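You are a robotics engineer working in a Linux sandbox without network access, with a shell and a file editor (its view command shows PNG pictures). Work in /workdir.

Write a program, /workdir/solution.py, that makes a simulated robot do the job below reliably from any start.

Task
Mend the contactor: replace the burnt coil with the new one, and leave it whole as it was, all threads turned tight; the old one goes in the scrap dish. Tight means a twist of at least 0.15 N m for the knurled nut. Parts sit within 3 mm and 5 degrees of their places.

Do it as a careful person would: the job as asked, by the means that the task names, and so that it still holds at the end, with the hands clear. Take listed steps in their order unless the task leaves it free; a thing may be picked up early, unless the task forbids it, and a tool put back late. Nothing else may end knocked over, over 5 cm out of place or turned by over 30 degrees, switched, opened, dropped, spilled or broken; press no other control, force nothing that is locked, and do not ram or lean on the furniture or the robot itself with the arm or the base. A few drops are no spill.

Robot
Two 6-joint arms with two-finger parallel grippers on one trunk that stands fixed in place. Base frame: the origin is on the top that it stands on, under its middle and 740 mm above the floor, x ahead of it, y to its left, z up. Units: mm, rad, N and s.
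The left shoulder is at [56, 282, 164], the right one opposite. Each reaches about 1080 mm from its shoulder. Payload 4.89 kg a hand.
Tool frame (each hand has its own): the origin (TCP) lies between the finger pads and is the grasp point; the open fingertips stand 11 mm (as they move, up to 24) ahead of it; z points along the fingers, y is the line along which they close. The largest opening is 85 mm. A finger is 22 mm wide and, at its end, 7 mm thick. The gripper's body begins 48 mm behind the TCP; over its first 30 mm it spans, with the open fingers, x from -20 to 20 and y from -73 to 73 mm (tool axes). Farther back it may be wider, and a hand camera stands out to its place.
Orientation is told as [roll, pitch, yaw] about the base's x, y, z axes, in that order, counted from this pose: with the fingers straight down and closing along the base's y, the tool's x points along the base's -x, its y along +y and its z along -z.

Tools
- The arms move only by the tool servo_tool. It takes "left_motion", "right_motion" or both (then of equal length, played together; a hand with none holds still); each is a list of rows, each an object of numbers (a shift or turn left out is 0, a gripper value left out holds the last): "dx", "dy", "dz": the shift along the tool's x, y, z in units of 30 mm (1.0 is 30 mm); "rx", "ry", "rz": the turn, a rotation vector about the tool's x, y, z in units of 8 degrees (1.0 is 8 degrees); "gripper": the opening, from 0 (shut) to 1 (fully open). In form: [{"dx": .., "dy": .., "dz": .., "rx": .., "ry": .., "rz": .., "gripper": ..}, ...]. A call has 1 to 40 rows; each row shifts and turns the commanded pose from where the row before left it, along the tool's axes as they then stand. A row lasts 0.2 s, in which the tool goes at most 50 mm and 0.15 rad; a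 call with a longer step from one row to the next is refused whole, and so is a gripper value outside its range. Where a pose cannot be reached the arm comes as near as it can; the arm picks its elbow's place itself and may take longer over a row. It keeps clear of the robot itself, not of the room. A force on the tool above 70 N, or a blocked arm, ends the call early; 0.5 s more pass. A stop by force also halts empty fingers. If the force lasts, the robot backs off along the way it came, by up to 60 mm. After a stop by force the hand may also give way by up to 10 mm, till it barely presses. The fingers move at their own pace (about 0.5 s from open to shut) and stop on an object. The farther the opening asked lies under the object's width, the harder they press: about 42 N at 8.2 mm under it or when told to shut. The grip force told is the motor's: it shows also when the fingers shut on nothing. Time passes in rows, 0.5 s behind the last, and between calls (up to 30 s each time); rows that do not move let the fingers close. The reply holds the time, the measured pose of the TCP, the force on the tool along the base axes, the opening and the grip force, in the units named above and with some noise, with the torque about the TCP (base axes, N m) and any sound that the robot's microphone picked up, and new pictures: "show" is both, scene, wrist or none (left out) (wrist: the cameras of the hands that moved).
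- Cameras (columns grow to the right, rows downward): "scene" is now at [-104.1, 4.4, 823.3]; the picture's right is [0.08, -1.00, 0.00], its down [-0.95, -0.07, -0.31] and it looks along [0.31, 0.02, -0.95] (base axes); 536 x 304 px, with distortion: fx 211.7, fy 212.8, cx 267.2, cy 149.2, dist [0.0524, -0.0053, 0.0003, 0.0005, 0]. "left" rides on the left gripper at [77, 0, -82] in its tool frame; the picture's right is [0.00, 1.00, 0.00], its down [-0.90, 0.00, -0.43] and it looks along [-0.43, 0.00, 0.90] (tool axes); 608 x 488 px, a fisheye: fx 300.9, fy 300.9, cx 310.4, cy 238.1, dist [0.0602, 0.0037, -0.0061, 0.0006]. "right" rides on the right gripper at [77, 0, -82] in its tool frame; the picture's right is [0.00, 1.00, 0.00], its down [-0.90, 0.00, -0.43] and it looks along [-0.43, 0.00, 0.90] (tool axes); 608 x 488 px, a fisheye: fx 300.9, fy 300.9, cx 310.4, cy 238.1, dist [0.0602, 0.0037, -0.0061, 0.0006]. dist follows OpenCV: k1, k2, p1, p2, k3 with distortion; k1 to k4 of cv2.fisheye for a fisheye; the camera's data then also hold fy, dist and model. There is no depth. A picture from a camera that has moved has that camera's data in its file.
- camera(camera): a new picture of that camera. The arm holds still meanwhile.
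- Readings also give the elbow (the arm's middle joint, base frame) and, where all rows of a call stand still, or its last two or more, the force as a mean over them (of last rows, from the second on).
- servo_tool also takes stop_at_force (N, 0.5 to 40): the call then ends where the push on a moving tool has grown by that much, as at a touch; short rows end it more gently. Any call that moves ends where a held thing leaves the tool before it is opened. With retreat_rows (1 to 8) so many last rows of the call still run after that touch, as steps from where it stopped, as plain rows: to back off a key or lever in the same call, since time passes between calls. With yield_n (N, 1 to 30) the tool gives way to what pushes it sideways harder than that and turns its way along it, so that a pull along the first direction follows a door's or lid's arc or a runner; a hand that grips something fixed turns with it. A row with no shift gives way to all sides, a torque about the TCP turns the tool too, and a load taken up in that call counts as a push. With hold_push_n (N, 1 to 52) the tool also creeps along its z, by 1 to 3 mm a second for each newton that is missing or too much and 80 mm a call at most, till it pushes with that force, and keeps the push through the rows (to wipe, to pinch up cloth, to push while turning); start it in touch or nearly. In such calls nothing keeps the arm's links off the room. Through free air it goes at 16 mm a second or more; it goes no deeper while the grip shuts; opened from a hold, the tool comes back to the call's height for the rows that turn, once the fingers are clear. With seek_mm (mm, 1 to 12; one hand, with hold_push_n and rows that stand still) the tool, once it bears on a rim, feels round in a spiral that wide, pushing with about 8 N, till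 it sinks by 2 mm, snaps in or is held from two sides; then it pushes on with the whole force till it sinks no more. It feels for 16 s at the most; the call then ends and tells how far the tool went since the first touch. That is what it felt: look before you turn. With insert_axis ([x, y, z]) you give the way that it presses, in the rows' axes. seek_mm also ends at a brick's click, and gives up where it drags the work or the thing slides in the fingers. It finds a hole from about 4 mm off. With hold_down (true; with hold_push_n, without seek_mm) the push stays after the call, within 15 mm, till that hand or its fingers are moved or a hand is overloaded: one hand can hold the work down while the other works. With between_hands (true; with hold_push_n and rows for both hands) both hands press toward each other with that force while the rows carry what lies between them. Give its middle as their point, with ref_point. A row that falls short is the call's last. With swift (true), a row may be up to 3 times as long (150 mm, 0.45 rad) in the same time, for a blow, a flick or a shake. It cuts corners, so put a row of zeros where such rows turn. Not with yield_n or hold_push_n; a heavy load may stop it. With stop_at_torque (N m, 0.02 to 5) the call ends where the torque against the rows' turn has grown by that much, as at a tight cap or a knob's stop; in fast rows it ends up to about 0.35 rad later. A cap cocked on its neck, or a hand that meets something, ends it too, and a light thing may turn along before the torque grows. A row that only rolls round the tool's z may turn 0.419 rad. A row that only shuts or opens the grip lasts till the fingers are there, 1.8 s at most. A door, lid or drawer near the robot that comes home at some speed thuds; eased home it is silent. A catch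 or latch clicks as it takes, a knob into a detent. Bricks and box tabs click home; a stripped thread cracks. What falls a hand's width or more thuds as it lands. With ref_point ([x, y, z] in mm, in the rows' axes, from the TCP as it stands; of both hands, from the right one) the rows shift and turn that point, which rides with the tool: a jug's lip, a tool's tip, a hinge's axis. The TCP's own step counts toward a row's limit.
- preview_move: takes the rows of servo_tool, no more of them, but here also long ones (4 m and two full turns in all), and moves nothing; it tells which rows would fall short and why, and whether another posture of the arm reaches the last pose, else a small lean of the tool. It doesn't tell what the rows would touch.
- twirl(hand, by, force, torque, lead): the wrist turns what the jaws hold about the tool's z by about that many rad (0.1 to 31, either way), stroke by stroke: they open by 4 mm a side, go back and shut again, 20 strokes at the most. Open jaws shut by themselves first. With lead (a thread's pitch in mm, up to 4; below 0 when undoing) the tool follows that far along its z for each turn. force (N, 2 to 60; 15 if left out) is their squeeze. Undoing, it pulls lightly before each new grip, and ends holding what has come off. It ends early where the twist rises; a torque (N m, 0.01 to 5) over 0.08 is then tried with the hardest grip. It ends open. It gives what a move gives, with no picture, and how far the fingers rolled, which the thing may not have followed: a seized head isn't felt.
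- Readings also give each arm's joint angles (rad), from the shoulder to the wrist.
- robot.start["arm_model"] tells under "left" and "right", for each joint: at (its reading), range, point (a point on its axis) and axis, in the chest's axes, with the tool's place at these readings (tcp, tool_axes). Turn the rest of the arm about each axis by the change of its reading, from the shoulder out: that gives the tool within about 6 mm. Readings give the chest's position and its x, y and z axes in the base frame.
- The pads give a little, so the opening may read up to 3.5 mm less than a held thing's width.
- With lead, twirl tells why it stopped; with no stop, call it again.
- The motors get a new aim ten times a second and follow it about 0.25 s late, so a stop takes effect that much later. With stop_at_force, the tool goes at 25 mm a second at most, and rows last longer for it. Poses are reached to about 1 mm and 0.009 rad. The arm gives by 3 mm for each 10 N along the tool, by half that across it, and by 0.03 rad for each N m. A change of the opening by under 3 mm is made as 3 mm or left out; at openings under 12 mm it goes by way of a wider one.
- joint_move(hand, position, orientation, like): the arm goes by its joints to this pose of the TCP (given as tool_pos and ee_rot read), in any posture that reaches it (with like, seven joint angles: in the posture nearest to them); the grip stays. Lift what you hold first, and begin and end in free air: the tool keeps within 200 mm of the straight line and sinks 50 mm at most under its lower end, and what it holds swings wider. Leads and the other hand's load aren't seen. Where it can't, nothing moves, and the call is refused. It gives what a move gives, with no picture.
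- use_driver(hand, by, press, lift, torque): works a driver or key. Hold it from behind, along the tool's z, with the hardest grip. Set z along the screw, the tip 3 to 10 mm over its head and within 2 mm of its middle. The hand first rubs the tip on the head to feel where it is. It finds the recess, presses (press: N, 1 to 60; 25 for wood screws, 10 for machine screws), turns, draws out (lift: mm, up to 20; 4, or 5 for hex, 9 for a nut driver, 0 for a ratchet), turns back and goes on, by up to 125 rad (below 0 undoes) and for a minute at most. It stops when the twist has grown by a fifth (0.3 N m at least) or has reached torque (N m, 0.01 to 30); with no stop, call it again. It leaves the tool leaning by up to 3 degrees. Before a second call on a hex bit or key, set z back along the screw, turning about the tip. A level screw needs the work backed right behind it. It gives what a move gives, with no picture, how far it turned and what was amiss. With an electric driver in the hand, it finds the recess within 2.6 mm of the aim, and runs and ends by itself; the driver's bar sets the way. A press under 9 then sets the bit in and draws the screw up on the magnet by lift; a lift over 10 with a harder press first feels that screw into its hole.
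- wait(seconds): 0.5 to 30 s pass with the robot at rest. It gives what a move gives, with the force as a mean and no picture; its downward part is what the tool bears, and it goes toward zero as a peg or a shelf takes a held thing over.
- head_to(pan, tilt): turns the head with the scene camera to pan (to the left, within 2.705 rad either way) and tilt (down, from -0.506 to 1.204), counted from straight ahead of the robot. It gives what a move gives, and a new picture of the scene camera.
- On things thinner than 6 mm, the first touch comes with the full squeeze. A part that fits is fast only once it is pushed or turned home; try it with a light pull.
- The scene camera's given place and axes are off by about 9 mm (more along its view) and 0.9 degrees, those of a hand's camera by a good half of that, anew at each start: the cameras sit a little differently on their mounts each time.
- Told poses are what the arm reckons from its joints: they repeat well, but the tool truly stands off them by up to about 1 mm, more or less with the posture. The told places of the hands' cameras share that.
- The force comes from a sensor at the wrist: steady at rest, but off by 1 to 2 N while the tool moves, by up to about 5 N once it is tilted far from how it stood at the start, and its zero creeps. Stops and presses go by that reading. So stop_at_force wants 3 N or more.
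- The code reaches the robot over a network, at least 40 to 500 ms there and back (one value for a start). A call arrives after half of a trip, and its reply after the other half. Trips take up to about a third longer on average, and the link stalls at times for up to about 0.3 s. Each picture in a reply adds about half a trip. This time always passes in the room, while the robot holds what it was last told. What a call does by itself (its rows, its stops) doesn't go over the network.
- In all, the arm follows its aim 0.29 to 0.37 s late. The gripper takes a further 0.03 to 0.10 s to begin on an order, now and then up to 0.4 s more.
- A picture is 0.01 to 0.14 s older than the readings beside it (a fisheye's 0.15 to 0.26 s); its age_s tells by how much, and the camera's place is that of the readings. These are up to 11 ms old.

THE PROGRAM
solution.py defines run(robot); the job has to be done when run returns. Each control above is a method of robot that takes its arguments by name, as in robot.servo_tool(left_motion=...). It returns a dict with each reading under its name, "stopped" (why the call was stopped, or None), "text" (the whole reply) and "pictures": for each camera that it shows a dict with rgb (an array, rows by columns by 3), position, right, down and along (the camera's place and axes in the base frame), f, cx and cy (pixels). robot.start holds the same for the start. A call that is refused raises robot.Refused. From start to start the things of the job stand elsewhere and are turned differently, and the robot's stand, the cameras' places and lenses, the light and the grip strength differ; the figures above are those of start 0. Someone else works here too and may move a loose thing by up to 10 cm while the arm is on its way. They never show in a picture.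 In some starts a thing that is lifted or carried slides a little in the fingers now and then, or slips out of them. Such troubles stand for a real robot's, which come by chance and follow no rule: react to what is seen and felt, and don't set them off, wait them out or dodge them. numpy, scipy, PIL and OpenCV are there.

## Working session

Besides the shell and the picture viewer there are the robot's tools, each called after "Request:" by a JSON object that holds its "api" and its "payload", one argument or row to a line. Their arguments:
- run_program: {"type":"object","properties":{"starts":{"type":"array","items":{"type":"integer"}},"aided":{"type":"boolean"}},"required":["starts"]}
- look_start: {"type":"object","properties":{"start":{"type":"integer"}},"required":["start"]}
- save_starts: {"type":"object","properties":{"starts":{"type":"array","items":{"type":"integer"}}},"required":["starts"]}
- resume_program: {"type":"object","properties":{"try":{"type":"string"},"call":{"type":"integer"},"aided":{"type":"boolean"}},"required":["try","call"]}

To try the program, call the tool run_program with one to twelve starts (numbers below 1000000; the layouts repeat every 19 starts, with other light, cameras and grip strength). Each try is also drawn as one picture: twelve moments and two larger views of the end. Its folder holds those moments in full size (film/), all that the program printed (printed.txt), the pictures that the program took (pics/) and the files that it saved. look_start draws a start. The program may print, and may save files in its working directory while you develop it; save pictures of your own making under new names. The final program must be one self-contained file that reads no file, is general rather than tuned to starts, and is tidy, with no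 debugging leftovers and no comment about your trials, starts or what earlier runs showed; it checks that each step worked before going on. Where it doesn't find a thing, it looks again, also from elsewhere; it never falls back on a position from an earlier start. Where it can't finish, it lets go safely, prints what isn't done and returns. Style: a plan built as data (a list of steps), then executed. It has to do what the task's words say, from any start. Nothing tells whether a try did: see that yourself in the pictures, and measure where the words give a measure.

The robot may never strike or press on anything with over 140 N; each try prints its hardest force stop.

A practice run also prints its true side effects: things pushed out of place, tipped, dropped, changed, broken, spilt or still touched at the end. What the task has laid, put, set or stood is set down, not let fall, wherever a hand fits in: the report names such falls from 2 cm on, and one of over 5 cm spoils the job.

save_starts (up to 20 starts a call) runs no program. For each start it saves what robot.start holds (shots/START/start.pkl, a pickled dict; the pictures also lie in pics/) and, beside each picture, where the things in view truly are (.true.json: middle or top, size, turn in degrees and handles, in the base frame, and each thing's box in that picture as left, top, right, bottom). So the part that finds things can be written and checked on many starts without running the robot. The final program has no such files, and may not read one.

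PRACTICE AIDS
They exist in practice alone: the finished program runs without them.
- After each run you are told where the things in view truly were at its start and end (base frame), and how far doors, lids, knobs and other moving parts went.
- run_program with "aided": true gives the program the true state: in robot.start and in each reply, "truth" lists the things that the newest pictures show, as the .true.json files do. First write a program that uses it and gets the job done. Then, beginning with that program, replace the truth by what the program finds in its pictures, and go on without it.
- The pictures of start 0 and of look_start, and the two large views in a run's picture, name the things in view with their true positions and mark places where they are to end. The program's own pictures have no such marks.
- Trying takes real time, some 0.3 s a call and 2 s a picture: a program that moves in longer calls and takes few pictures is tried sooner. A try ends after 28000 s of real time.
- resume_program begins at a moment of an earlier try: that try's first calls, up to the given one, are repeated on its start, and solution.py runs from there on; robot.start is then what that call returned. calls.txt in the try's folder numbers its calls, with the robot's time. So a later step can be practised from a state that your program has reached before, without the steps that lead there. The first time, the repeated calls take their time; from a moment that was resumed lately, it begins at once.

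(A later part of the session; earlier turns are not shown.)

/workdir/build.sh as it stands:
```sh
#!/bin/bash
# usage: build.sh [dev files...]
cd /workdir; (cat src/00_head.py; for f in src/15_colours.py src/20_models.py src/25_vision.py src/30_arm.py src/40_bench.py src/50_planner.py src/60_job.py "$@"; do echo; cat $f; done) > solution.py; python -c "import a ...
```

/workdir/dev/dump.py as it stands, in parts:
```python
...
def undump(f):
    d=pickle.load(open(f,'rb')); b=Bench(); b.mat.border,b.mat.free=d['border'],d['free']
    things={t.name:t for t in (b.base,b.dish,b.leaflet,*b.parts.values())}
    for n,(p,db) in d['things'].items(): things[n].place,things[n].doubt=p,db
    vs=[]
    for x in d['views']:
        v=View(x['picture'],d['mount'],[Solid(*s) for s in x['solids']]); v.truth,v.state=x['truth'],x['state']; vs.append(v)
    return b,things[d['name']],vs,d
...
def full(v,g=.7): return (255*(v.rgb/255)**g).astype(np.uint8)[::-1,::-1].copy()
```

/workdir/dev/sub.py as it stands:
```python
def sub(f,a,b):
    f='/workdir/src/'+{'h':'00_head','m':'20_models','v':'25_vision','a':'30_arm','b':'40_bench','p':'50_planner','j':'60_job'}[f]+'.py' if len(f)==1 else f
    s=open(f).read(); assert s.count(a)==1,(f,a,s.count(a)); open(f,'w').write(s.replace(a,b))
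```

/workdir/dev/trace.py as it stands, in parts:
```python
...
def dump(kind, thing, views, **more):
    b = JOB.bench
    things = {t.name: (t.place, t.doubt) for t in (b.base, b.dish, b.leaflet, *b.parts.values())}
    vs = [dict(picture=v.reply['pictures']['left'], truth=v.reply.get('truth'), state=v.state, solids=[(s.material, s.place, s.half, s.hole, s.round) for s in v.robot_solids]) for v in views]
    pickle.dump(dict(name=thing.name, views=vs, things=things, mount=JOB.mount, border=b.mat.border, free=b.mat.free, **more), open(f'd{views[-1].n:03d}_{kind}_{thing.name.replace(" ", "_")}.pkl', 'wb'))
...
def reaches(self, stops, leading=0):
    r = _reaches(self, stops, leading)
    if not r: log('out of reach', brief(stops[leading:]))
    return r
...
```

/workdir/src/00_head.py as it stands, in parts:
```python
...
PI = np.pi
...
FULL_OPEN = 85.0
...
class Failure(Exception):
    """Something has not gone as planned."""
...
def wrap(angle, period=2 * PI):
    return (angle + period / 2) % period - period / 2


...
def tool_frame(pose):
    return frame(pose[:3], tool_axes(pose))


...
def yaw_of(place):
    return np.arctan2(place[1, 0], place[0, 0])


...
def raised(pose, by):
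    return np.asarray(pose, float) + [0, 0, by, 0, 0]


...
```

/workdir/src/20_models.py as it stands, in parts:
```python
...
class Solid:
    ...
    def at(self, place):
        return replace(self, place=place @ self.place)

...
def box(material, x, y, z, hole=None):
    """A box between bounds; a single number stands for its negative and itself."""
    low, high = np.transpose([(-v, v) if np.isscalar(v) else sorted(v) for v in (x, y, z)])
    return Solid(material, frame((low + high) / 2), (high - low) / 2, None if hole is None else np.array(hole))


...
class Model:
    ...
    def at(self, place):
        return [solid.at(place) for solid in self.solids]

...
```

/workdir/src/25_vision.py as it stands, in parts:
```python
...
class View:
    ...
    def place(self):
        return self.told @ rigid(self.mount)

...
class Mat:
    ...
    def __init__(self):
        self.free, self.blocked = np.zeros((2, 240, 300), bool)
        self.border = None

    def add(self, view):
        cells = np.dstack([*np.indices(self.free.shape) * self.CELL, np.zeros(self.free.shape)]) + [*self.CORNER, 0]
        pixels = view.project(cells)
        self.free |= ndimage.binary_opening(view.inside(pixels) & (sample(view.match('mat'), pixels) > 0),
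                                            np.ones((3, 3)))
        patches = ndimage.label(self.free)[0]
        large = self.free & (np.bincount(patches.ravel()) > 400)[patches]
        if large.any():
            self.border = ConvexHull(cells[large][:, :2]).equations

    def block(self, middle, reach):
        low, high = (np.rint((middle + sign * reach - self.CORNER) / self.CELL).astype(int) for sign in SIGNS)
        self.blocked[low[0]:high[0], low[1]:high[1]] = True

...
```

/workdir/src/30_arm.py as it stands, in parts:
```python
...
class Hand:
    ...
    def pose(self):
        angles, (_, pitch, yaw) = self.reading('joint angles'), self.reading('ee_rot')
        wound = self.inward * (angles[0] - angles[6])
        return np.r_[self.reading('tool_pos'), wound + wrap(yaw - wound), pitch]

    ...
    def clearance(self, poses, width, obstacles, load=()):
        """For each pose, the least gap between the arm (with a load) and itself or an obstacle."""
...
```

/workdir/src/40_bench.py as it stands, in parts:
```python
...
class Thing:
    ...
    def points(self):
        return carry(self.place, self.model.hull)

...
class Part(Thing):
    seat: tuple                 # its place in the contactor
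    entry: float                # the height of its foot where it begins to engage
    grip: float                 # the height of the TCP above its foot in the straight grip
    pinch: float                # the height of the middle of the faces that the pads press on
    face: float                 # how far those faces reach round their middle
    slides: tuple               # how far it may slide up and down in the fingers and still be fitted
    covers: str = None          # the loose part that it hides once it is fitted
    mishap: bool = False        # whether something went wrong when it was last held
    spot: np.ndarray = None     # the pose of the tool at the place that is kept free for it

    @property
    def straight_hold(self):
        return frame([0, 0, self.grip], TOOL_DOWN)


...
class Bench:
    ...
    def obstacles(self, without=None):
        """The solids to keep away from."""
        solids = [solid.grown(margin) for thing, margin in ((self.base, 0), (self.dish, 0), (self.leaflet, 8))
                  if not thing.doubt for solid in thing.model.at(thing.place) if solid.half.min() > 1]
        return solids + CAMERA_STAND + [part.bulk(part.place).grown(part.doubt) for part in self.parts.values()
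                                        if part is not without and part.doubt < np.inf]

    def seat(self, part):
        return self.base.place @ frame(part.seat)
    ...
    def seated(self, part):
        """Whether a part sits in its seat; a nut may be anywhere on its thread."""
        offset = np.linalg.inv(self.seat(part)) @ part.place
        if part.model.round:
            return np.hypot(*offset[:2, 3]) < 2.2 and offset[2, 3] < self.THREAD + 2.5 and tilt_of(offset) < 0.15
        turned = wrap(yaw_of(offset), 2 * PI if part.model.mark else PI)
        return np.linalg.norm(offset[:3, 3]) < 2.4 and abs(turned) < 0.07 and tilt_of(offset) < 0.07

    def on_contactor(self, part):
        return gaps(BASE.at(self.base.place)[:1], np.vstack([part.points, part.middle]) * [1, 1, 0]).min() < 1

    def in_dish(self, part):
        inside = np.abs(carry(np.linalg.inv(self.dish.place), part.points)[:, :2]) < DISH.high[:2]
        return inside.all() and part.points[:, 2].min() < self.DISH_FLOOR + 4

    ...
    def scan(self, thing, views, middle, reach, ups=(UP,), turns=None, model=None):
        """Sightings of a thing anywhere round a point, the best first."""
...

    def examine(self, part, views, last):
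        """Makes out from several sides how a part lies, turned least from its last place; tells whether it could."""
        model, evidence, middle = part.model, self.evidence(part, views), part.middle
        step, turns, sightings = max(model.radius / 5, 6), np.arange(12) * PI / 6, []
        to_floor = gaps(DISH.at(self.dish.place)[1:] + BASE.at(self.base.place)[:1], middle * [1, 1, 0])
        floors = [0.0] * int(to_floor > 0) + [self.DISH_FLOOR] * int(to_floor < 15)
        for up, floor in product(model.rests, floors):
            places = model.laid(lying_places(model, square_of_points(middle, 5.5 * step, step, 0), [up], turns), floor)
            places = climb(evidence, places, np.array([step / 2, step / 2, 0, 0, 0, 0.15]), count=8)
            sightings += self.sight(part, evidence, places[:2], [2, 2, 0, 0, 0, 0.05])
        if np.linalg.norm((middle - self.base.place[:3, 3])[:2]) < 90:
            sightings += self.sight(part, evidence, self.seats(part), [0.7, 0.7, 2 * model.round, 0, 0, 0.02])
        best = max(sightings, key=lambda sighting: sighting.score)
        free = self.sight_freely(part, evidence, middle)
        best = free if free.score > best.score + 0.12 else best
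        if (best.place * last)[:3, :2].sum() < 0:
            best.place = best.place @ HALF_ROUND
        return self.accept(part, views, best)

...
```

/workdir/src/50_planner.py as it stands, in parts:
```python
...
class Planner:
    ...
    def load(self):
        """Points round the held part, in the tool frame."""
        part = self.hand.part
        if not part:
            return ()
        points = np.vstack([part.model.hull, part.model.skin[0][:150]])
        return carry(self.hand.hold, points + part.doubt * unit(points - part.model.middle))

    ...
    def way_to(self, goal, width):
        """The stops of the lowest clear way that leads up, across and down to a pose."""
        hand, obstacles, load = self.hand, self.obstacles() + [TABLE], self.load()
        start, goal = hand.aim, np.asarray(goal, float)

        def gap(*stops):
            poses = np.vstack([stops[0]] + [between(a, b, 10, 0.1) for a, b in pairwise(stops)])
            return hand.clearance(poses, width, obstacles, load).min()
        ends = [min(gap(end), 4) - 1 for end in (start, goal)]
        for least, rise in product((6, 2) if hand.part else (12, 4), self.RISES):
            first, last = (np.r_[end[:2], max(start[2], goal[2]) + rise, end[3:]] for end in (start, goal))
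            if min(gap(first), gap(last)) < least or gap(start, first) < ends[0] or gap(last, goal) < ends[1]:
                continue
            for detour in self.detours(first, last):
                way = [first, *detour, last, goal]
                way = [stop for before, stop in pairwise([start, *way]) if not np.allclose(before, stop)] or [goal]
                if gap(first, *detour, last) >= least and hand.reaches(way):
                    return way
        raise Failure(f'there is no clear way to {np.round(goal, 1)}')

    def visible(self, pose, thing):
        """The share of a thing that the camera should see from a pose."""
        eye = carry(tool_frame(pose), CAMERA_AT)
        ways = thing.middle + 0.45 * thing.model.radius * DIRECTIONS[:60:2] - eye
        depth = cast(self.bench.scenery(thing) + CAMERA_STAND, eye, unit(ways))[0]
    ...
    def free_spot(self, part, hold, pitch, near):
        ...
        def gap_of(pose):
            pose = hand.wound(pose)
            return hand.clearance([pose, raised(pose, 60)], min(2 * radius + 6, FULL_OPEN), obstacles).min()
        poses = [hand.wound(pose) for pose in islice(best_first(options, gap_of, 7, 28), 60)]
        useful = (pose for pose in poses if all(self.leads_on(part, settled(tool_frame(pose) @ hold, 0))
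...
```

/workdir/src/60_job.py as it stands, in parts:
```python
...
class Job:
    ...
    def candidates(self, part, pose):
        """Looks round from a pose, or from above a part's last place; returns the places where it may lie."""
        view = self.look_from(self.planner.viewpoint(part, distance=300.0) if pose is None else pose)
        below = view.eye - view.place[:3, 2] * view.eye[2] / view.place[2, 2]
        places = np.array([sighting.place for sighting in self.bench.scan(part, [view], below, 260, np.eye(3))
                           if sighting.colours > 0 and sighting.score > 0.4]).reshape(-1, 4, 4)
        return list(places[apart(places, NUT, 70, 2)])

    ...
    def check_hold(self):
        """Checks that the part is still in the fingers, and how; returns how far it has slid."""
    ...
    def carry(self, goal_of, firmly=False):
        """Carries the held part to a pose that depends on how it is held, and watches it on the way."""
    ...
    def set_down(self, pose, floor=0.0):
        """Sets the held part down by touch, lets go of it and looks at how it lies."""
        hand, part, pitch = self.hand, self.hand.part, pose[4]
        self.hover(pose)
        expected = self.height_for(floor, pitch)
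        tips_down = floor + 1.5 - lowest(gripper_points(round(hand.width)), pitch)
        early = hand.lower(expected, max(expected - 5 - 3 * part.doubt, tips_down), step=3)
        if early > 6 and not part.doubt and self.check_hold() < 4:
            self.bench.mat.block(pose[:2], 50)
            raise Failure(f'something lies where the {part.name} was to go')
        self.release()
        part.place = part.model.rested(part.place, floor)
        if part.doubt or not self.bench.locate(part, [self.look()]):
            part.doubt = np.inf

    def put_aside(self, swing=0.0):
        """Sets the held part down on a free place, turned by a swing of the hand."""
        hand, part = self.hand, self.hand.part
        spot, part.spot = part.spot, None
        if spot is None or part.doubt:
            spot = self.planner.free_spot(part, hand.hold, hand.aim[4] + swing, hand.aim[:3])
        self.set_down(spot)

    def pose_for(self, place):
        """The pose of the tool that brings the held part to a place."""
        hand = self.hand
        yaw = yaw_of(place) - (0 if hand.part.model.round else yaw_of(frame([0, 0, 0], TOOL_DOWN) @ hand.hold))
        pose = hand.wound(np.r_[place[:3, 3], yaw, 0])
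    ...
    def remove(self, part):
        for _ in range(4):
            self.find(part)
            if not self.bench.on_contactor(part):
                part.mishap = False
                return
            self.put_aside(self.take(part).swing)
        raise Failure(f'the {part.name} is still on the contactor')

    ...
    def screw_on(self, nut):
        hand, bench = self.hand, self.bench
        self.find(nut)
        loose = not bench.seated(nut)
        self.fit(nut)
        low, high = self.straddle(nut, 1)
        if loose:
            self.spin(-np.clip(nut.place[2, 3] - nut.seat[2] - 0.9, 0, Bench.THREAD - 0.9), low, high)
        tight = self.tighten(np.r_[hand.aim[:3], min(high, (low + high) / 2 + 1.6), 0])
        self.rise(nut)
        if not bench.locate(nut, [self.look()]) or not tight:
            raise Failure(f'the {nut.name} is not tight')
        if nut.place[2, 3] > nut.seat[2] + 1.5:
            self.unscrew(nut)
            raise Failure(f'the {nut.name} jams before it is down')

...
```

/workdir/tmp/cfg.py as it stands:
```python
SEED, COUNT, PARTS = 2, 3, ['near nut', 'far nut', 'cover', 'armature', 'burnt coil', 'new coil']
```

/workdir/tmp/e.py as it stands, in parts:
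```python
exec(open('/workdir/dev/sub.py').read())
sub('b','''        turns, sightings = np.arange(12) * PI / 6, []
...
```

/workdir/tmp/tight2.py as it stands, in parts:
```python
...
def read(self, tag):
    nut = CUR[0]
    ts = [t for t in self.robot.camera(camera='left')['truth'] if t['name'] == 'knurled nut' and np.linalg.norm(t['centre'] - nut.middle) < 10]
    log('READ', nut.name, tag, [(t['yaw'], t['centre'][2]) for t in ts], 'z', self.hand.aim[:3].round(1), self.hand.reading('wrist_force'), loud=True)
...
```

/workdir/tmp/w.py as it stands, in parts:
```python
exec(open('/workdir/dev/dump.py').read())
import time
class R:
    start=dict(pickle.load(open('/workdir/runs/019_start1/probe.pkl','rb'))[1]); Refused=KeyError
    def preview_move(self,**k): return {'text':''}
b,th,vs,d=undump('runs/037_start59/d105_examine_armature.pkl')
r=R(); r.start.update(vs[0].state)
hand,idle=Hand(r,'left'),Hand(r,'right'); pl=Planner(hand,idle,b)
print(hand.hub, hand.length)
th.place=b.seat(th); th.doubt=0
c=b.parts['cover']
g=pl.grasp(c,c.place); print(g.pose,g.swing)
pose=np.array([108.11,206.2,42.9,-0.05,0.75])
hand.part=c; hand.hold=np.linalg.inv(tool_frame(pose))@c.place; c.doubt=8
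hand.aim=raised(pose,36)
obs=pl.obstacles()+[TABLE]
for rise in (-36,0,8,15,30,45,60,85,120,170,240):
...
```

```bash
cd /workdir && cat > tmp/v.py <<'E'
exec(open('/workdir/dev/dump.py').read())
import glob
ims=[]
for n in ('d071_examine','d077_scan','d080_examine','d082_scan','d085_examine','d087_scan'):
    b,th,vs,d=undump(glob.glob(f'runs/037_start56/{n}*')[0])
    print(n,[(t['name'],t['centre'],t.get('tilt'),t['yaw']) for v in vs[-1:] for t in v.truth if 'centre' in t and t['name'] in('scrap dish','armature')])
    ims.append(full(vs[-1]))
cv2.imwrite('tmp/all.png',np.vstack([np.hstack(ims[:3]),np.hstack(ims[3:])])[...,::-1])
E
python tmp/v.py; awk '$0 ~ /66[4-9]\.|67[0-9]\.|68[0-3]\./' runs/037_start56/calls.txt | cut -c1-220 | head -20
```

```text
d071_examine [('armature', [167.0, 11.0, 27.0], 132, 128.0), ('scrap dish', [191.0, -80.0, 14.0], 0, -69.0)]
d077_scan [('armature', [40.0, -89.0, 18.0], 71, -37.0), ('scrap dish', [111.0, -194.0, 14.0], 0, -42.0)]
d080_examine [('armature', [40.0, -89.0, 18.0], 71, -37.0), ('scrap dish', [111.0, -194.0, 14.0], 0, -42.0)]
d082_scan [('armature', [76.0, -81.0, 18.0], 71, 125.0), ('scrap dish', [111.0, -194.0, 14.0], 0, -42.0)]
d085_examine [('armature', [76.0, -81.0, 18.0], 71, 125.0), ('scrap dish', [111.0, -194.0, 14.0], 0, -42.0)]
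d087_scan [('armature', [82.0, -173.0, 28.0], 76, -107.0), ('scrap dish', [110.0, -194.0, 14.0], 0, -42.0)]
342 664.2 s servo_tool
343 665.9 s servo_tool
344 668.0 s preview_move
345 668.4 s preview_move
346 668.6 s preview_move
347 669.2 s preview_move
348 670.6 s servo_tool
349 672.8 s servo_tool
350 675.0 s servo_tool
351 677.8 s servo_tool
352 679.0 s servo_tool
353 680.2 s servo_tool
354 681.3 s servo_tool
355 683.3 s servo_tool
356 683.6 s preview_move
357 683.8 s preview_move
763 1666.0 s servo_tool
764 1666.1 s camera
765 1666.5 s preview_move
766 1666.7 s preview_move
```

View /workdir/tmp/all.png

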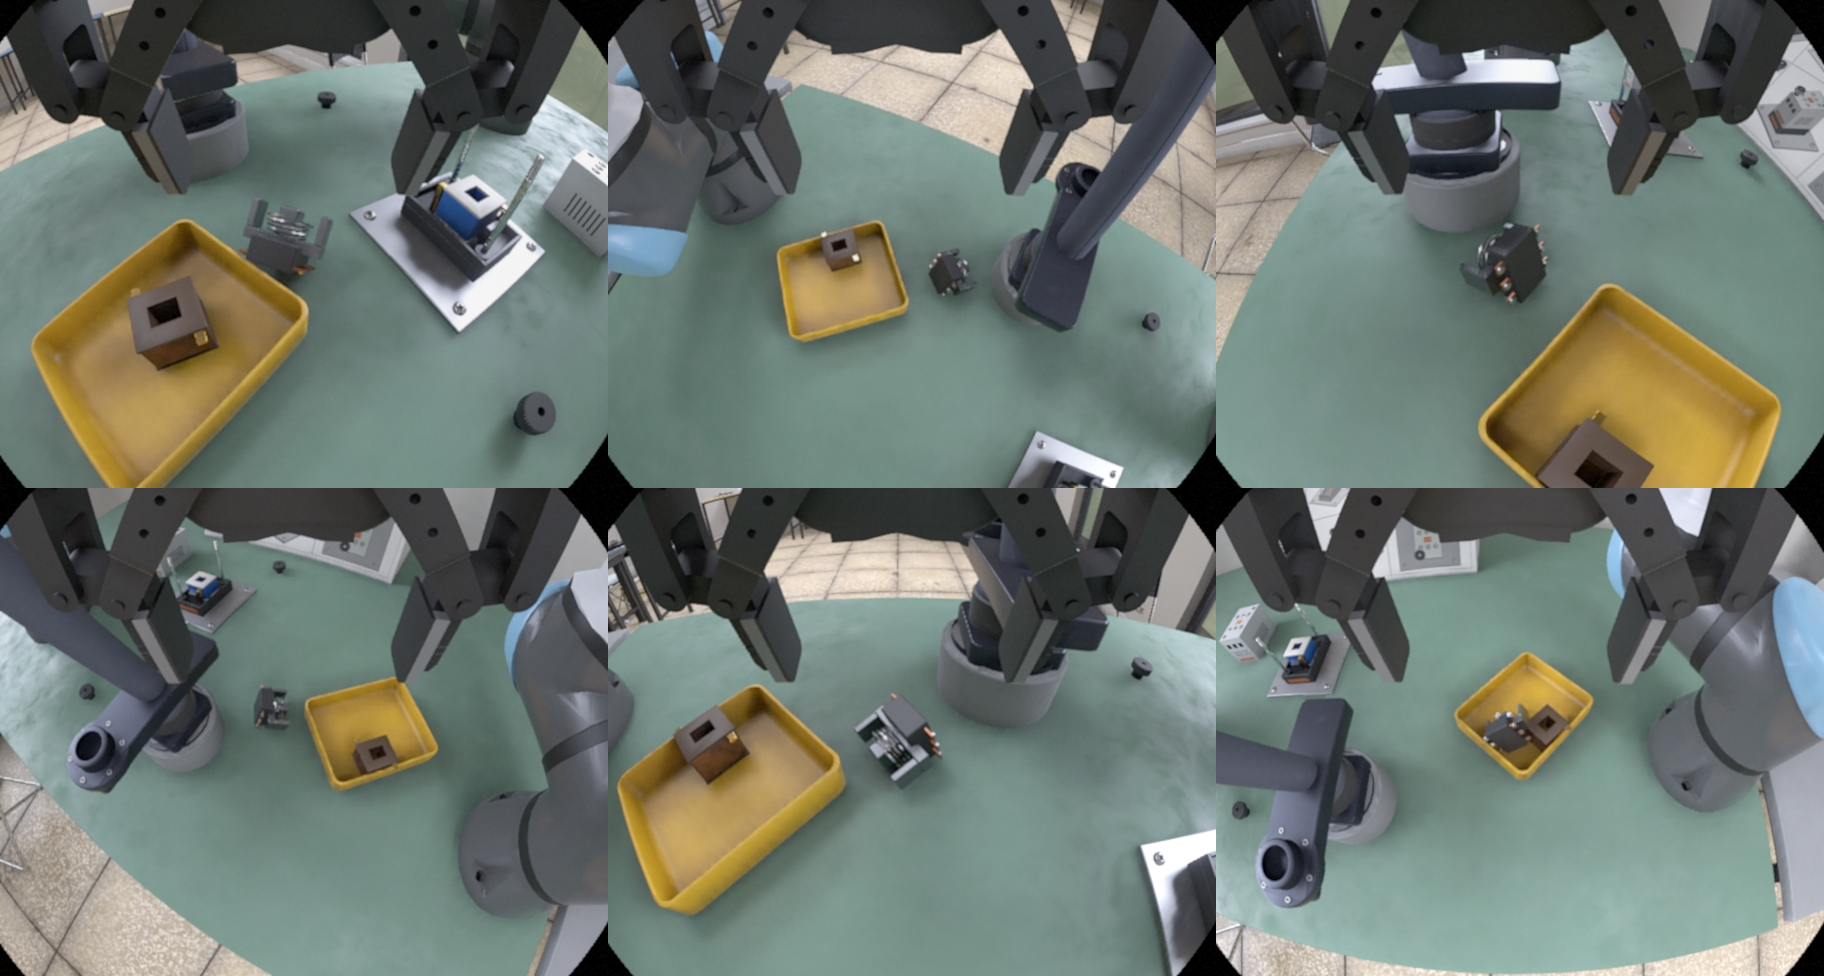

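```bash
cd /workdir && grep -n "DROPPED\|!!" runs/037_start58/log.txt | cut -c1-160 | head -20; n=$(grep -n "DROPPED ('near nut" runs/037_start58/log.txt | head -1 | cut -d: -f1); sed -n "$n,$((n+75))p" runs/037_start58/log.txt | grep -Ev "viewpoint|way_to" | sed -E 's/\[<<run_path>[^]]*\]//' | cut -c1-190
```

```text
102: 318.4     DROPPED ('burnt coil', 0) [261. -11. 116.  -0.   0.]
103: 318.4     !! lift Failure dropped on purpose burnt coil [261. -11. 116.  -0.   0.]
208: 543.5     DROPPED ('cover', 1) [260. -10. 187.  -0.  -0.]
209: 543.5     !! carry Failure dropped on purpose cover [260. -10. 187.  -0.  -0.]
324: 863.2    DROPPED ('near nut', 1) [229.   9. 164.  -0.   0.]
325: 863.2    !! insert Failure dropped on purpose near nut [229.   9. 164.  -0.   0.]
347: 914.0     !! lift Failure the near nut is caught  [230.   9. 152.   0.   0.]
369: 966.0     !! lift Failure the near nut is caught  [230.   9. 153.   1.  -0.]
391:1018.3     !! lift Failure the near nut is caught  [229.   9. 153.  -1.   0.]
413:1069.7     !! lift Failure the near nut is caught  [229.   9. 154.   1.   0.]
435:1118.7     !! lift Failure the near nut is caught  [229.   9. 155.  -1.   0.]
457:1169.9     !! lift Failure the near nut is caught  [229.   9. 154.   2.  -0.]
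479:1217.8     !! lift Failure the near nut is caught  [230.   9. 152.  -2.   0.]
 863.2    DROPPED ('near nut', 1) [229.   9. 164.  -0.   0.]
 863.2    !! insert Failure dropped on purpose near nut [229.   9. 164.  -0.   0.]
 863.2   recover near nut
 869.0   scan near nut [v104] [240.18  -1.13   0.  ] 260 [[1. 0. 0.] [0. 1. 0.] [0. 0. 1.]] -> [S(P([231.6   7.6  88.5] yaw 24 tilt 0) c0.84 e0.64) S(P([240.5  -5.1  97. ] yaw -65 tilt 90) c
 869.0   examine near nut P([231.6   7.6  88.5] yaw 24 tilt 0) P([229.1   8.7   0. ] yaw -0 tilt 0)
 887.5    sight_freely near nut  [231.63   7.56  97.  ] -> S(P([229.7   8.7  90.5] yaw 5 tilt 1) c0.92 e0.70) (4.7s)
 887.5    accept near nut [v105 v106 v107] S(P([229.5   8.7  90.5] yaw -0 tilt 0) c0.92 e0.71) False err [ 0.5 -0.3 -1. ] true tilt 0 yaw -18.0
 887.5   take near nut
 887.5    grasp near nut P([229.5   8.7  90.5] yaw -0 tilt 0) True -> Grasp([229.45   8.71 117.02  -0.     0.  ] open 39 w 23 swing 0.00 True) (0.3s)
 901.4    accept near nut [v108] S(P([229.6   8.7  89.7] yaw -0 tilt 0) c0.87 e0.69) True err [ 0.6 -0.3 -1.8] true tilt 0 yaw -18.0
 907.4    lower 117.02 117.02 -> -0.02 (0.0s)
 908.5    lift
 911.3     lower 117.02 117.02 -> 1.68 (0.0s)
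 911.3     release
 914.0     !! lift Failure the near nut is caught  [230.   9. 152.   0.   0.]
 914.0   recover near nut
 919.4   scan near nut [v109] [244.28   5.01   0.  ] 260 [[1. 0. 0.] [0. 1. 0.] [0. 0. 1.]] -> [S(P([232.2   8.6  88.5] yaw 54 tilt 0) c0.87 e0.55) S(P([246.3  15.8  97. ] yaw -52 tilt 90) c
 919.4   examine near nut P([232.2   8.6  88.5] yaw 54 tilt 0) P([229.2   8.9   0. ] yaw -0 tilt 0)
 938.2    sight_freely near nut  [232.2    8.64  97.  ] -> S(P([229.4   8.3  90.5] yaw -11 tilt 2) c0.93 e0.69) (5.0s)
 938.2    accept near nut [v110 v111 v112] S(P([229.2   8.7  90.5] yaw -0 tilt 0) c0.93 e0.70) False err [ 0.2 -0.3 -1. ] true tilt 0 yaw -22.0
 938.2   take near nut
 938.2    grasp near nut P([229.2   8.7  90.5] yaw -0 tilt 0) True -> Grasp([229.21   8.69 117.02   0.52   0.  ] open 39 w 23 swing 0.00 True) (0.3s)
 952.4    accept near nut [v113] S(P([229.5   9.   89.6] yaw -0 tilt 0) c0.94 e0.64) True err [ 0.5  0.  -1.9] true tilt 0 yaw -22.0
 958.5    lower 117.02 117.02 -> 0.38 (0.0s)
 959.6    lift
 963.3     lower 117.02 117.02 -> 3.88 (0.0s)
 963.3     release
 966.0     !! lift Failure the near nut is caught  [230.   9. 153.   1.  -0.]
 966.0   recover near nut
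 972.5   scan near nut [v114] [240.44  -2.02   0.  ] 260 [[1. 0. 0.] [0. 1. 0.] [0. 0. 1.]] -> [S(P([231.6   7.2  88.5] yaw 28 tilt 0) c0.79 e0.64) S(P([231.7   7.2  88.5] yaw 25 tilt 0) c0.
 972.5   examine near nut P([231.6   7.2  88.5] yaw 28 tilt 0) P([228.9   8.9   0. ] yaw -0 tilt 0)
 991.3    sight_freely near nut  [231.63   7.24  97.  ] -> S(P([229.7   8.4  90.5] yaw -4 tilt 2) c0.91 e0.69) (5.1s)
 991.3    accept near nut [v115 v116 v117] S(P([229.5   8.6  90.5] yaw -0 tilt 0) c0.93 e0.69) False err [ 0.5 -0.4 -1. ] true tilt 0 yaw -35.0
 991.3   take near nut
 991.3    grasp near nut P([229.5   8.6  90.5] yaw -0 tilt 0) True -> Grasp([229.49   8.64 116.99  -0.52   0.  ] open 39 w 23 swing 0.00 True) (0.3s)
1004.8    accept near nut [v118] S(P([229.5   8.6  90.3] yaw -0 tilt 0) c0.87 e0.68) True err [ 0.5 -0.4 -1.2] true tilt 0 yaw -35.0
1010.9    lower 116.99 116.99 -> 0.61 (0.0s)
1012.1    lift
1015.6     lower 116.99 116.99 -> 3.31 (0.0s)
1015.6     release
1018.3     !! lift Failure the near nut is caught  [229.   9. 153.  -1.   0.]
1018.3   recover near nut
1023.7   scan near nut [v119] [240.02  -1.48   0.  ] 260 [[1. 0. 0.] [0. 1. 0.] [0. 0. 1.]] -> [S(P([231.4   7.7  88.5] yaw 23 tilt 0) c0.79 e0.64) S(P([239.3  -5.2  97. ] yaw -159 tilt 90) 
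1023.7   examine near nut P([231.4   7.7  88.5] yaw 23 tilt 0) P([228.7   8.8   0. ] yaw -0 tilt 0)
```

```bash
cd /workdir && cat > tmp/wall.py <<'E'
import glob,pickle,numpy as np,re,os
from scipy import ndimage
wall={0:555,1:None,2:565,3:652,4:668,5:720,6:682,7:615,8:715,9:607,10:675,11:668,12:698,13:632,14:698,15:565,16:697,17:668,18:615}
for run in sorted(glob.glob('runs/0[23]*')):
    fs=sorted(glob.glob(run+'/d*.pkl'))
    if not fs: continue
    s=int(re.search(r'start(\d+)',run).group(1))
    try: d=pickle.load(open(fs[0],'rb'))
    except Exception as e: continue
    free=d['free']; p=ndimage.label(free)[0]; large=free&(np.bincount(p.ravel())>400)[p]
    print(run,os.path.basename(fs[0])[:4],s%19,'far',np.flatnonzero(large.any(1)).max()*5-300,'scene',wall[s%19],'leaflet',d['things']['leaflet'][0][0,3].round()+96)
E
python tmp/wall.py
```

```text
runs/020_start15 d030 15 far 565 scene 565 leaflet 517.0
runs/020_start16 d052 16 far 720 scene 697 leaflet 646.0
runs/020_start17 d034 17 far 670 scene 668 leaflet 589.0
runs/020_start18 d014 18 far 630 scene 615 leaflet 597.0
runs/020_start19 d018 0 far 570 scene 555 leaflet 534.0
runs/020_start2 d060 2 far 570 scene 565 leaflet 471.0
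runs/020_start21 d034 2 far 575 scene 565 leaflet 470.0
runs/020_start22 d025 3 far 670 scene 652 leaflet 633.0
runs/021_start23 d029 4 far 680 scene 668 leaflet 655.0
runs/021_start25 d011 6 far 655 scene 682 leaflet 632.0
runs/021_start26 d028 7 far 630 scene 615 leaflet 589.0
runs/021_start27 d021 8 far 740 scene 715 leaflet 668.0
runs/021_start28 d048 9 far 620 scene 607 leaflet 578.0
runs/021_start29 d017 10 far 670 scene 675 leaflet 634.0
runs/021_start30 d060 11 far 670 scene 668 leaflet 636.0
runs/021_start31 d035 12 far 725 scene 698 leaflet 672.0
runs/021_start32 d012 13 far 670 scene 632 leaflet 647.0
runs/022_start30 d001 11 far 670 scene 668 leaflet 636.0
runs/023_start33 d011 14 far 715 scene 698 leaflet 692.0
runs/023_start34 d016 15 far 575 scene 565 leaflet 516.0
runs/023_start35 d056 16 far 705 scene 697 leaflet 646.0
runs/023_start36 d029 17 far 665 scene 668 leaflet 588.0
runs/023_start37 d022 18 far 625 scene 615 leaflet 597.0
runs/023_start38 d012 0 far 575 scene 555 leaflet 533.0
runs/023_start39 d050 1 far 670 scene None leaflet 599.0
runs/023_start40 d072 2 far 590 scene 565 leaflet 475.0
runs/023_start41 d012 3 far 670 scene 652 leaflet 632.0
runs/023_start42 d031 4 far 670 scene 668 leaflet 653.0
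runs/024_start36 d001 17 far 670 scene 668 leaflet 588.0
runs/031_start43 d063 5 far 715 scene 720 leaflet 693.0
runs/031_start45 d045 7 far 615 scene 615 leaflet 589.0
runs/031_start48 d034 10 far 700 scene 675 leaflet 634.0
runs/033_start104 d065 9 far 660 scene 607 leaflet 578.0
runs/034_start104 d002 9 far 635 scene 607 leaflet 579.0
runs/035_start104 d001 9 far 655 scene 607 leaflet 577.0
runs/036_start104 d001 9 far 655 scene 607 leaflet 577.0
runs/037_start53 d042 15 far 565 scene 565 leaflet 516.0
runs/037_start54 d062 16 far 725 scene 697 leaflet 647.0
runs/037_start55 d012 17 far 670 scene 668 leaflet 588.0
runs/037_start56 d048 18 far 620 scene 615 leaflet 595.0
runs/037_start57 d013 0 far 570 scene 555 leaflet 532.0
runs/037_start58 d034 1 far 650 scene None leaflet 598.0
runs/037_start59 d012 2 far 570 scene 565 leaflet 469.0
runs/037_start60 d011 3 far 665 scene 652 leaflet 632.0
```

```bash
cd /workdir && cat > tmp/wall.py <<'E'
import glob,pickle,numpy as np,re,os
from scipy import ndimage
rows=[]
for run in sorted(glob.glob('runs/0[23]*')):
    fs=sorted(glob.glob(run+'/d*.pkl'))
    if not fs: continue
    for f in (fs[0],fs[-1]):
        d=pickle.load(open(f,'rb'))
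        free=d['free']; p=ndimage.label(free)[0]; large=free&(np.bincount(p.ravel())>400)[p]
        xs=np.arange(240)[:,None]*5.-300
        ends=(large*xs).max(0)[large.any(0)]
        bx=round((d['things']['contactor'][0][0,3]-10)/50)*50+10
        cnt=large.sum(1)
        rows.append([*np.percentile(ends,[50,70,80,90,100])-bx,xs[np.flatnonzero(cnt>40).max(),0]-bx,xs[np.flatnonzero(cnt>20).max(),0]-bx])
rows=np.array(rows); print(len(rows)); print(np.percentile(rows,[0,5,50,95,100],axis=0).round())
E
python tmp/wall.py
```

```text
Traceback (most recent call last):
  File "/workdir/tmp/wall.py", line 12, in <module>
    bx=round((d['things']['contactor'][0][0,3]-10)/50)*50+10
              ~~~~~~~~~~~~~~~~~~~~~~~~~~~^^^^^
TypeError: 'NoneType' object is not subscriptable
```

```bash
cd /workdir && sed -i "s/^        free=d\['free'\]; p=/        if d['things']['contactor'][0] is None: continue\n        free=d['free']; p=/" tmp/wall.py && python tmp/wall.py
```

```text
87
[[260. 365. 390. 390. 390. 390. 390.]
 [306. 385. 395. 400. 405. 400. 402.]
 [395. 405. 410. 410. 410. 410. 410.]
 [412. 425. 425. 433. 445. 425. 440.]
 [415. 425. 425. 434. 450. 430. 440.]]
```

```bash
cd /workdir && cat dev/sub.py && python - <<'E'
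exec(open('dev/sub.py').read())
sub('v','''        self.border = None

    def add''','''        self.border, self.far_edge = None, 0.0

    def add''')
sub('v','''            self.border = ConvexHull(cells[large][:, :2]).equations
''','''            self.border = ConvexHull(cells[large][:, :2]).equations
            self.far_edge = cells[large.sum(1) > 40, 0, 0].max(initial=0)
''')
sub('b','''                  if not thing.doubt for solid in thing.model.at(thing.place) if solid.half.min() > 1]
''','''                  if not thing.doubt for solid in thing.model.at(thing.place) if solid.half.min() > 1]
        if not self.leaflet.doubt:
            wall = max(self.mat.far_edge - 20, self.leaflet.points[:, 0].max())
            solids.append(box('any', (wall, wall + 300), 2000, (0, 2000)))
''')
sub('b','''        """The solids to keep away from."""''','''        """The solids to keep away from, among them the wall behind the mat."""''')
sub('b','''    def examine(self, part, views, last):
        """Makes out''','''    def watch_dish(self, view):
        """Measures the dish anew if a view shows it well, since a falling part may have shifted it."""
        best = self.scan(self.dish, [view], self.dish.middle, 120)[0]
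        if best.colours > 0.8 and best.edges > 0.12:
            self.dish.place = best.place

    def examine(self, part, views, last):
        """Makes out''')
sub('b','''    spot: np.ndarray = None     # the pose''','''    touch: float = 0.0          # how much too early it met something when it was last lowered
    spot: np.ndarray = None     # the pose''')
sub('p','''        """The stops of the lowest clear way that leads up, across and down to a pose."""''','''        """The stops of the lowest clear way that leads up, across and down to a pose, or else of any clear way."""''')
sub('p','''        for least, rise in product((6, 2) if hand.part else (12, 4), self.RISES):
''','''        margins = (12, 4) if not hand.part else (20, 6, 2) if hand.part.doubt else (6, 2)
        for least, rise in product(margins, self.RISES):
''')
sub('p','''                    return way
        raise Failure''','''                    return way
        for count in (1, 2, 3) * 60:
            shares = np.sort(self.chance.random((count, 5)), 0)
            way = [*self.chance.normal(start + shares * (goal - start), [60, 60, 40, 0.3, 0.2]), goal]
            if gap(start, *way) >= max(min(ends), 1) and hand.reaches(way):
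                return way
        raise Failure''')
sub('p','''            return hand.clearance([pose, raised(pose, 60)], min(2 * radius + 6, FULL_OPEN), obstacles).min()
''','''            return hand.clearance([pose, raised(pose, 60)], min(2 * radius + 6, FULL_OPEN), obstacles,
                                  carry(hold, model.hull)).min()
''')
sub('j','''        below = view.eye - view''','''        self.bench.watch_dish(view)
        below = view.eye - view''')
sub('j','''        """Sets the held part down by touch, lets go of it and looks at how it lies."""''','''        """Sets the held part down by touch, lets go of it and looks at how it lies.
        A touch that comes too early is trusted only if it came just so at the place before."""''')
sub('j','''        if early > 6 and not part.doubt and self.check_hold() < 4:
            self.bench.mat.block(pose[:2], 50)
            raise Failure(f'something lies where the {part.name} was to go')
''','''        before, part.touch = part.touch, early
        if early > 6 + part.doubt and abs(early - before) > 4 and self.check_hold() < 4:
            raise Failure(f'something lies where the {part.name} was to go')
''')
sub('j','''        self.set_down(spot)
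''','''        try:
            self.set_down(spot)
        except Failure:
            self.bench.mat.block(carry(tool_frame(spot) @ hand.hold, part.model.middle)[:2], 40)
            raise
''')
sub('j','''        loose = not bench.seated(nut)
''','''        loose, nut.mishap = not bench.seated(nut), False
''')
E
grep -n "def block" -A4 src/25_vision.py
```

```text
def sub(f,a,b):
    f='/workdir/src/'+{'h':'00_head','m':'20_models','v':'25_vision','a':'30_arm','b':'40_bench','p':'50_planner','j':'60_job'}[f]+'.py' if len(f)==1 else f
    s=open(f).read(); assert s.count(a)==1,(f,a,s.count(a)); open(f,'w').write(s.replace(a,b))
319:    def block(self, middle, reach):
320-        low, high = (np.rint((middle + sign * reach - self.CORNER) / self.CELL).astype(int) for sign in SIGNS)
321-        self.blocked[low[0]:high[0], low[1]:high[1]] = True
322-
323-    def covers(self, points):
```

```bash
cd /workdir && python - <<'E'
exec(open('dev/sub.py').read())
sub('j','''            if not self.bench.on_contactor(part):
                part.mishap = False''','''            if not self.bench.on_contactor(part) and not self.bench.in_dish(part):
                part.mishap = False''')
sub('j','''is still on the contactor')''','''does not lie on the mat')''')
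E
sed -i "s/b.mat.border,b.mat.free=d\['border'\],d\['free'\]/b.mat.border,b.mat.free=d['border'],d['free']; b.mat.far_edge=np.flatnonzero(d['free'].sum(1)>40).max(initial=0)*5-300/" dev/dump.py
OMP_NUM_THREADS=1 python tmp/w.py | tail -3
cat > tmp/wd.py <<'E'
exec(open('/workdir/dev/dump.py').read())
import glob,time
fs=sorted(glob.glob('runs/03[17]_*/d*scan*.pkl'))
for f in fs[::2]:
    b,th,vs,d=undump(f)
    if b.dish.place is None: continue
    t=[t for t in vs[0].truth or [] if t['name']=='scrap dish']
    t0=time.time(); best=b.scan(b.dish,vs[:1],b.dish.middle,120)[0]
    print(f[5:32],f'c{best.colours:.2f} e{best.edges:.2f}','ADOPT' if best.colours>.8 and best.edges>.12 else '     ','moved',(best.place-b.dish.place)[:2,3].round(1),round(np.degrees(wrap(yaw_of(best.place)-yaw_of(b.dish.place),PI))),'err',(best.place[:2,3]-t[0]['centre'][:2]).round(1) if t else '',f'{time.time()-t0:.1f}s')
E
OMP_NUM_THREADS=1 python tmp/wd.py | sort -k2 | cut -c1-120
```

```text
240 [30.] [30.] [30.] [173.46] [30.]
[array([ 27.39, 206.01,  55.94,  -0.9 ,   0.8 ]), array([122.3 , 224.6 ,  87.  ,  -0.8 ,   0.75])]
[array([163.68, 205.2 , 134.14,   0.39,   0.33]), array([ 65.2 , 206.  , 103.1 ,   0.  ,  -0.82])]
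037_start53/d058_scan_new_c c0.00 e0.00       moved [ -21.6 -107.9] 23 err  0.6s
037_start53/d048_scan_new_c c0.00 e0.00       moved [ -86.3 -107.9] 23 err [ -86.8 -108.1] 0.6s
037_start57/d079_scan_near_ c0.00 e0.00       moved [-107.9 -107.9] 21 err  0.6s
037_start53/d068_scan_new_c c0.00 e0.00       moved [-21.6 -21.6] -22 err  0.6s
037_start53/d078_scan_new_c c0.00 e0.00       moved [-64.7 -43.1] -51 err  0.6s
037_start53/d109_scan_armat c0.00 e0.08       moved [ -0.8 -11.1] 89 err  0.6s
037_start54/d088_scan_near_ c0.07 e0.17       moved [ 0.4 -5.4] 0 err [ 0.1 -4.3] 0.7s
037_start56/d127_scan_armat c0.14 e0.26       moved [ -74.9 -129.1] 22 err  0.7s
037_start56/d247_scan_armat c0.15 e0.21       moved [ -88.3 -130. ] -68 err  0.7s
037_start56/d165_scan_armat c0.15 e0.23       moved [ -88.5 -129.7] -69 err  0.7s
037_start56/d206_scan_armat c0.17 e0.24       moved [ -88.6 -130.4] -68 err  0.7s
037_start58/d129_scan_near_ c0.24 e0.19       moved [ 2.  -3.5] -2 err [ 0.7 -4.4] 0.7s
037_start58/d119_scan_near_ c0.24 e0.23       moved [ 2.7 -4.7] -1 err [ 1.5 -5.6] 0.7s
037_start58/d139_scan_near_ c0.25 e0.20       moved [ 2.3 -3.7] -2 err [ 1.  -4.6] 0.7s
037_start58/d077_scan_armat c0.45 e0.17       moved [-1.2 -1.9] 0 err  0.7s
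037_start54/d066_scan_armat c0.47 e0.16       moved [-3.4 -0.6] 0 err [-3.7  0.5] 0.7s
037_start58/d090_scan_cover c0.47 e0.24       moved [-1.  -2.9] 0 err  0.7s
037_start57/d036_scan_armat c0.56 e0.24       moved [11.6  5.4] -88 err [10.9  4.7] 0.7s
037_start56/d234_scan_armat c0.59 e0.20       moved [ -74.  -129.4] 22 err [-0.6 -0. ] 0.7s
037_start56/d262_scan_armat c0.60 e0.17       moved [ -75.2 -130.9] 23 err  0.6s
037_start56/d190_scan_armat c0.60 e0.22       moved [ -74.3 -129.4] 22 err [-1. -0.] 0.7s
037_start56/d221_scan_armat c0.61 e0.15       moved [ -75.4 -130.7] 23 err  0.7s
037_start56/d142_scan_armat c0.61 e0.16       moved [ -75.1 -130.6] 23 err  0.7s
037_start56/d152_scan_armat c0.61 e0.21       moved [ -74.3 -129.4] 22 err [-0.9  0. ] 0.7s
037_start56/d216_scan_armat c0.61 e0.24       moved [ -74.1 -129. ] 22 err [-0.7  0.4] 0.7s
037_start56/d180_scan_armat c0.62 e0.16       moved [ -75.5 -130.5] 23 err  0.7s
037_start56/d099_scan_armat c0.62 e0.22       moved [ -74.1 -129. ] 22 err [-0.8  0.4] 0.7s
037_start56/d104_scan_armat c0.63 e0.16       moved [ -75.2 -130.9] 23 err  0.7s
037_start56/d114_scan_armat c0.63 e0.21       moved [ -74.2 -129.5] 22 err [-0.8 -0.1] 0.7s
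037_start56/d137_scan_armat c0.63 e0.24       moved [ -73.8 -128.9] 22 err [-0.4  0.5] 0.7s
037_start56/d160_scan_armat c0.64 e0.17       moved [ -74.8 -132.6] 23 err  0.7s
037_start56/d175_scan_armat c0.64 e0.24       moved [ -74.1 -128.9] 22 err [-0.7  0.5] 0.7s
037_start56/d257_scan_armat c0.65 e0.23       moved [ -74.2 -129. ] 22 err [-0.8  0.4] 0.7s
037_start56/d201_scan_armat c0.67 e0.18       moved [ -75.5 -130.7] 21 err  0.7s
037_start56/d122_scan_armat c0.67 e0.18       moved [ -75.5 -131.2] 21 err  0.7s
037_start56/d242_scan_armat c0.67 e0.19       moved [ -75.2 -131.4] 21 err  0.7s
037_start56/d129_scan_armat c0.68 e0.17       moved [ -74.2 -131.2] 23 err  0.7s
037_start56/d091_scan_armat c0.69 e0.15       moved [ -74.1 -130.5] 23 err  0.7s
037_start56/d249_scan_armat c0.69 e0.15       moved [ -74.4 -131.1] 23 err  0.7s
037_start56/d208_scan_armat c0.70 e0.16       moved [ -73.5 -131.1] 24 err  0.7s
037_start56/d167_scan_armat c0.70 e0.16       moved [ -73.7 -130.8] 23 err  0.7s
037_start60/d075_scan_new_c c0.76 e0.19       moved [ 2.2 -1. ] 0 err [ 1.2 -0.6] 0.7s
037_start59/d102_scan_armat c0.79 e0.20       moved [-0.7 -1.6] 0 err [-2.6 -1.1] 0.7s
031_start48/d094_scan_far_n c0.81 e0.17 ADOPT moved [0.5 1.1] 0 err [0.1 0.1] 0.8s
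031_start48/d107_scan_far_n c0.82 e0.19 ADOPT moved [0.5 0.9] 0 err [-0.  -0.1] 0.7s
031_start43/d064_scan_near_ c0.83 e0.26 ADOPT moved [ 0.3 -1.7] -2 err  0.7s
037_start53/d134_scan_armat c0.84 e0.28 ADOPT moved [-0.4 -1.5] -1 err [-0.9 -1.7] 0.7s
037_start56/d147_scan_armat c0.85 e0.25 ADOPT moved [ -73.6 -129.1] 22 err [-0.2  0.3] 0.6s
037_start56/d109_scan_armat c0.86 e0.25 ADOPT moved [ -73.5 -128.8] 22 err [-0.2  0.6] 0.6s
037_start56/d185_scan_armat c0.86 e0.26 ADOPT moved [ -73.7 -129.1] 22 err [-0.3  0.3] 0.7s
037_start56/d226_scan_armat c0.88 e0.26 ADOPT moved [ -73.6 -128.9] 22 err [-0.2  0.5] 0.7s
031_start45/d074_scan_armat c0.93 e0.16 ADOPT moved [-1.1 -2.3] 2 err [-0.7 -0.3] 0.7s
037_start57/d091_scan_near_ c0.96 e0.19 ADOPT moved [-1.3 -1. ] 0 err  0.6s
037_start56/d053_scan_new_c c0.97 e0.25 ADOPT moved [ 0.8 -1.6] 0 err [-0.8  0.8] 0.7s
037_start56/d072_scan_new_c c0.99 e0.26 ADOPT moved [  6.7 -14.2] -5 err [-0.9  1.2] 0.7s
037_start58/d109_scan_near_ c1.00 e0.24 ADOPT moved [0.8 1.3] 0 err [-0.5  0.3] 0.7s
037_start60/d019_scan_near_ c1.02 e0.21 ADOPT moved [2.1 0.1] 0 err [ 2.2 -0.6] 0.7s
037_start57/d013_scan_near_ c1.05 e0.19 ADOPT moved [-0.3  0.4] 0 err [-1.  -0.3] 0.7s
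037_start54/d112_scan_far_n c1.08 e0.21 ADOPT moved [ 0.2 -2. ] 0 err [-0.1 -0.9] 0.7s
037_start58/d050_scan_new_c c1.15 e0.27 ADOPT moved [ 1.7 -1.8] 0 err [ 0.4 -2.7] 0.7s
037_start59/d079_scan_new_c c1.17 e0.19 ADOPT moved [ 0.5 -0.7] -1 err [-1.4 -0.2] 0.7s
031_start45/d049_scan_new_c c1.20 e0.16 ADOPT moved [-0.2 -1.1] 1 err [0.1 0.9] 0.6s
037_start53/d099_scan_new_c c1.21 e0.27 ADOPT moved [-0.5  0.2] 0 err [-1. -0.] 0.7s
037_start56/d082_scan_armat c1.34 e0.25 ADOPT moved [ -73.3 -129.4] 22 err [-0.9 -0. ] 0.7s
037_start55/d083_scan_near_ c1.35 e0.21 ADOPT moved [-0.1  0.3] 0 err [0.4 0.3] 0.7s
037_start55/d017_scan_near_ c1.65 e0.23 ADOPT moved [0.7 0.8] 0 err [0.  0.4] 0.7s
037_start59/d019_scan_near_ c1.70 e0.19 ADOPT moved [0.2 0.3] 0 err [-1.3  0.2] 0.7s
037_start57/d047_scan_burnt c1.72 e0.22 ADOPT moved [-4.1 -7.5] 3 err [-0.9 -0.2] 0.7s
```

```bash
cd /workdir && ./build.sh dev/trace.py tmp/cfg.py dev/drops.py
```

```text
2148 solution.py
```

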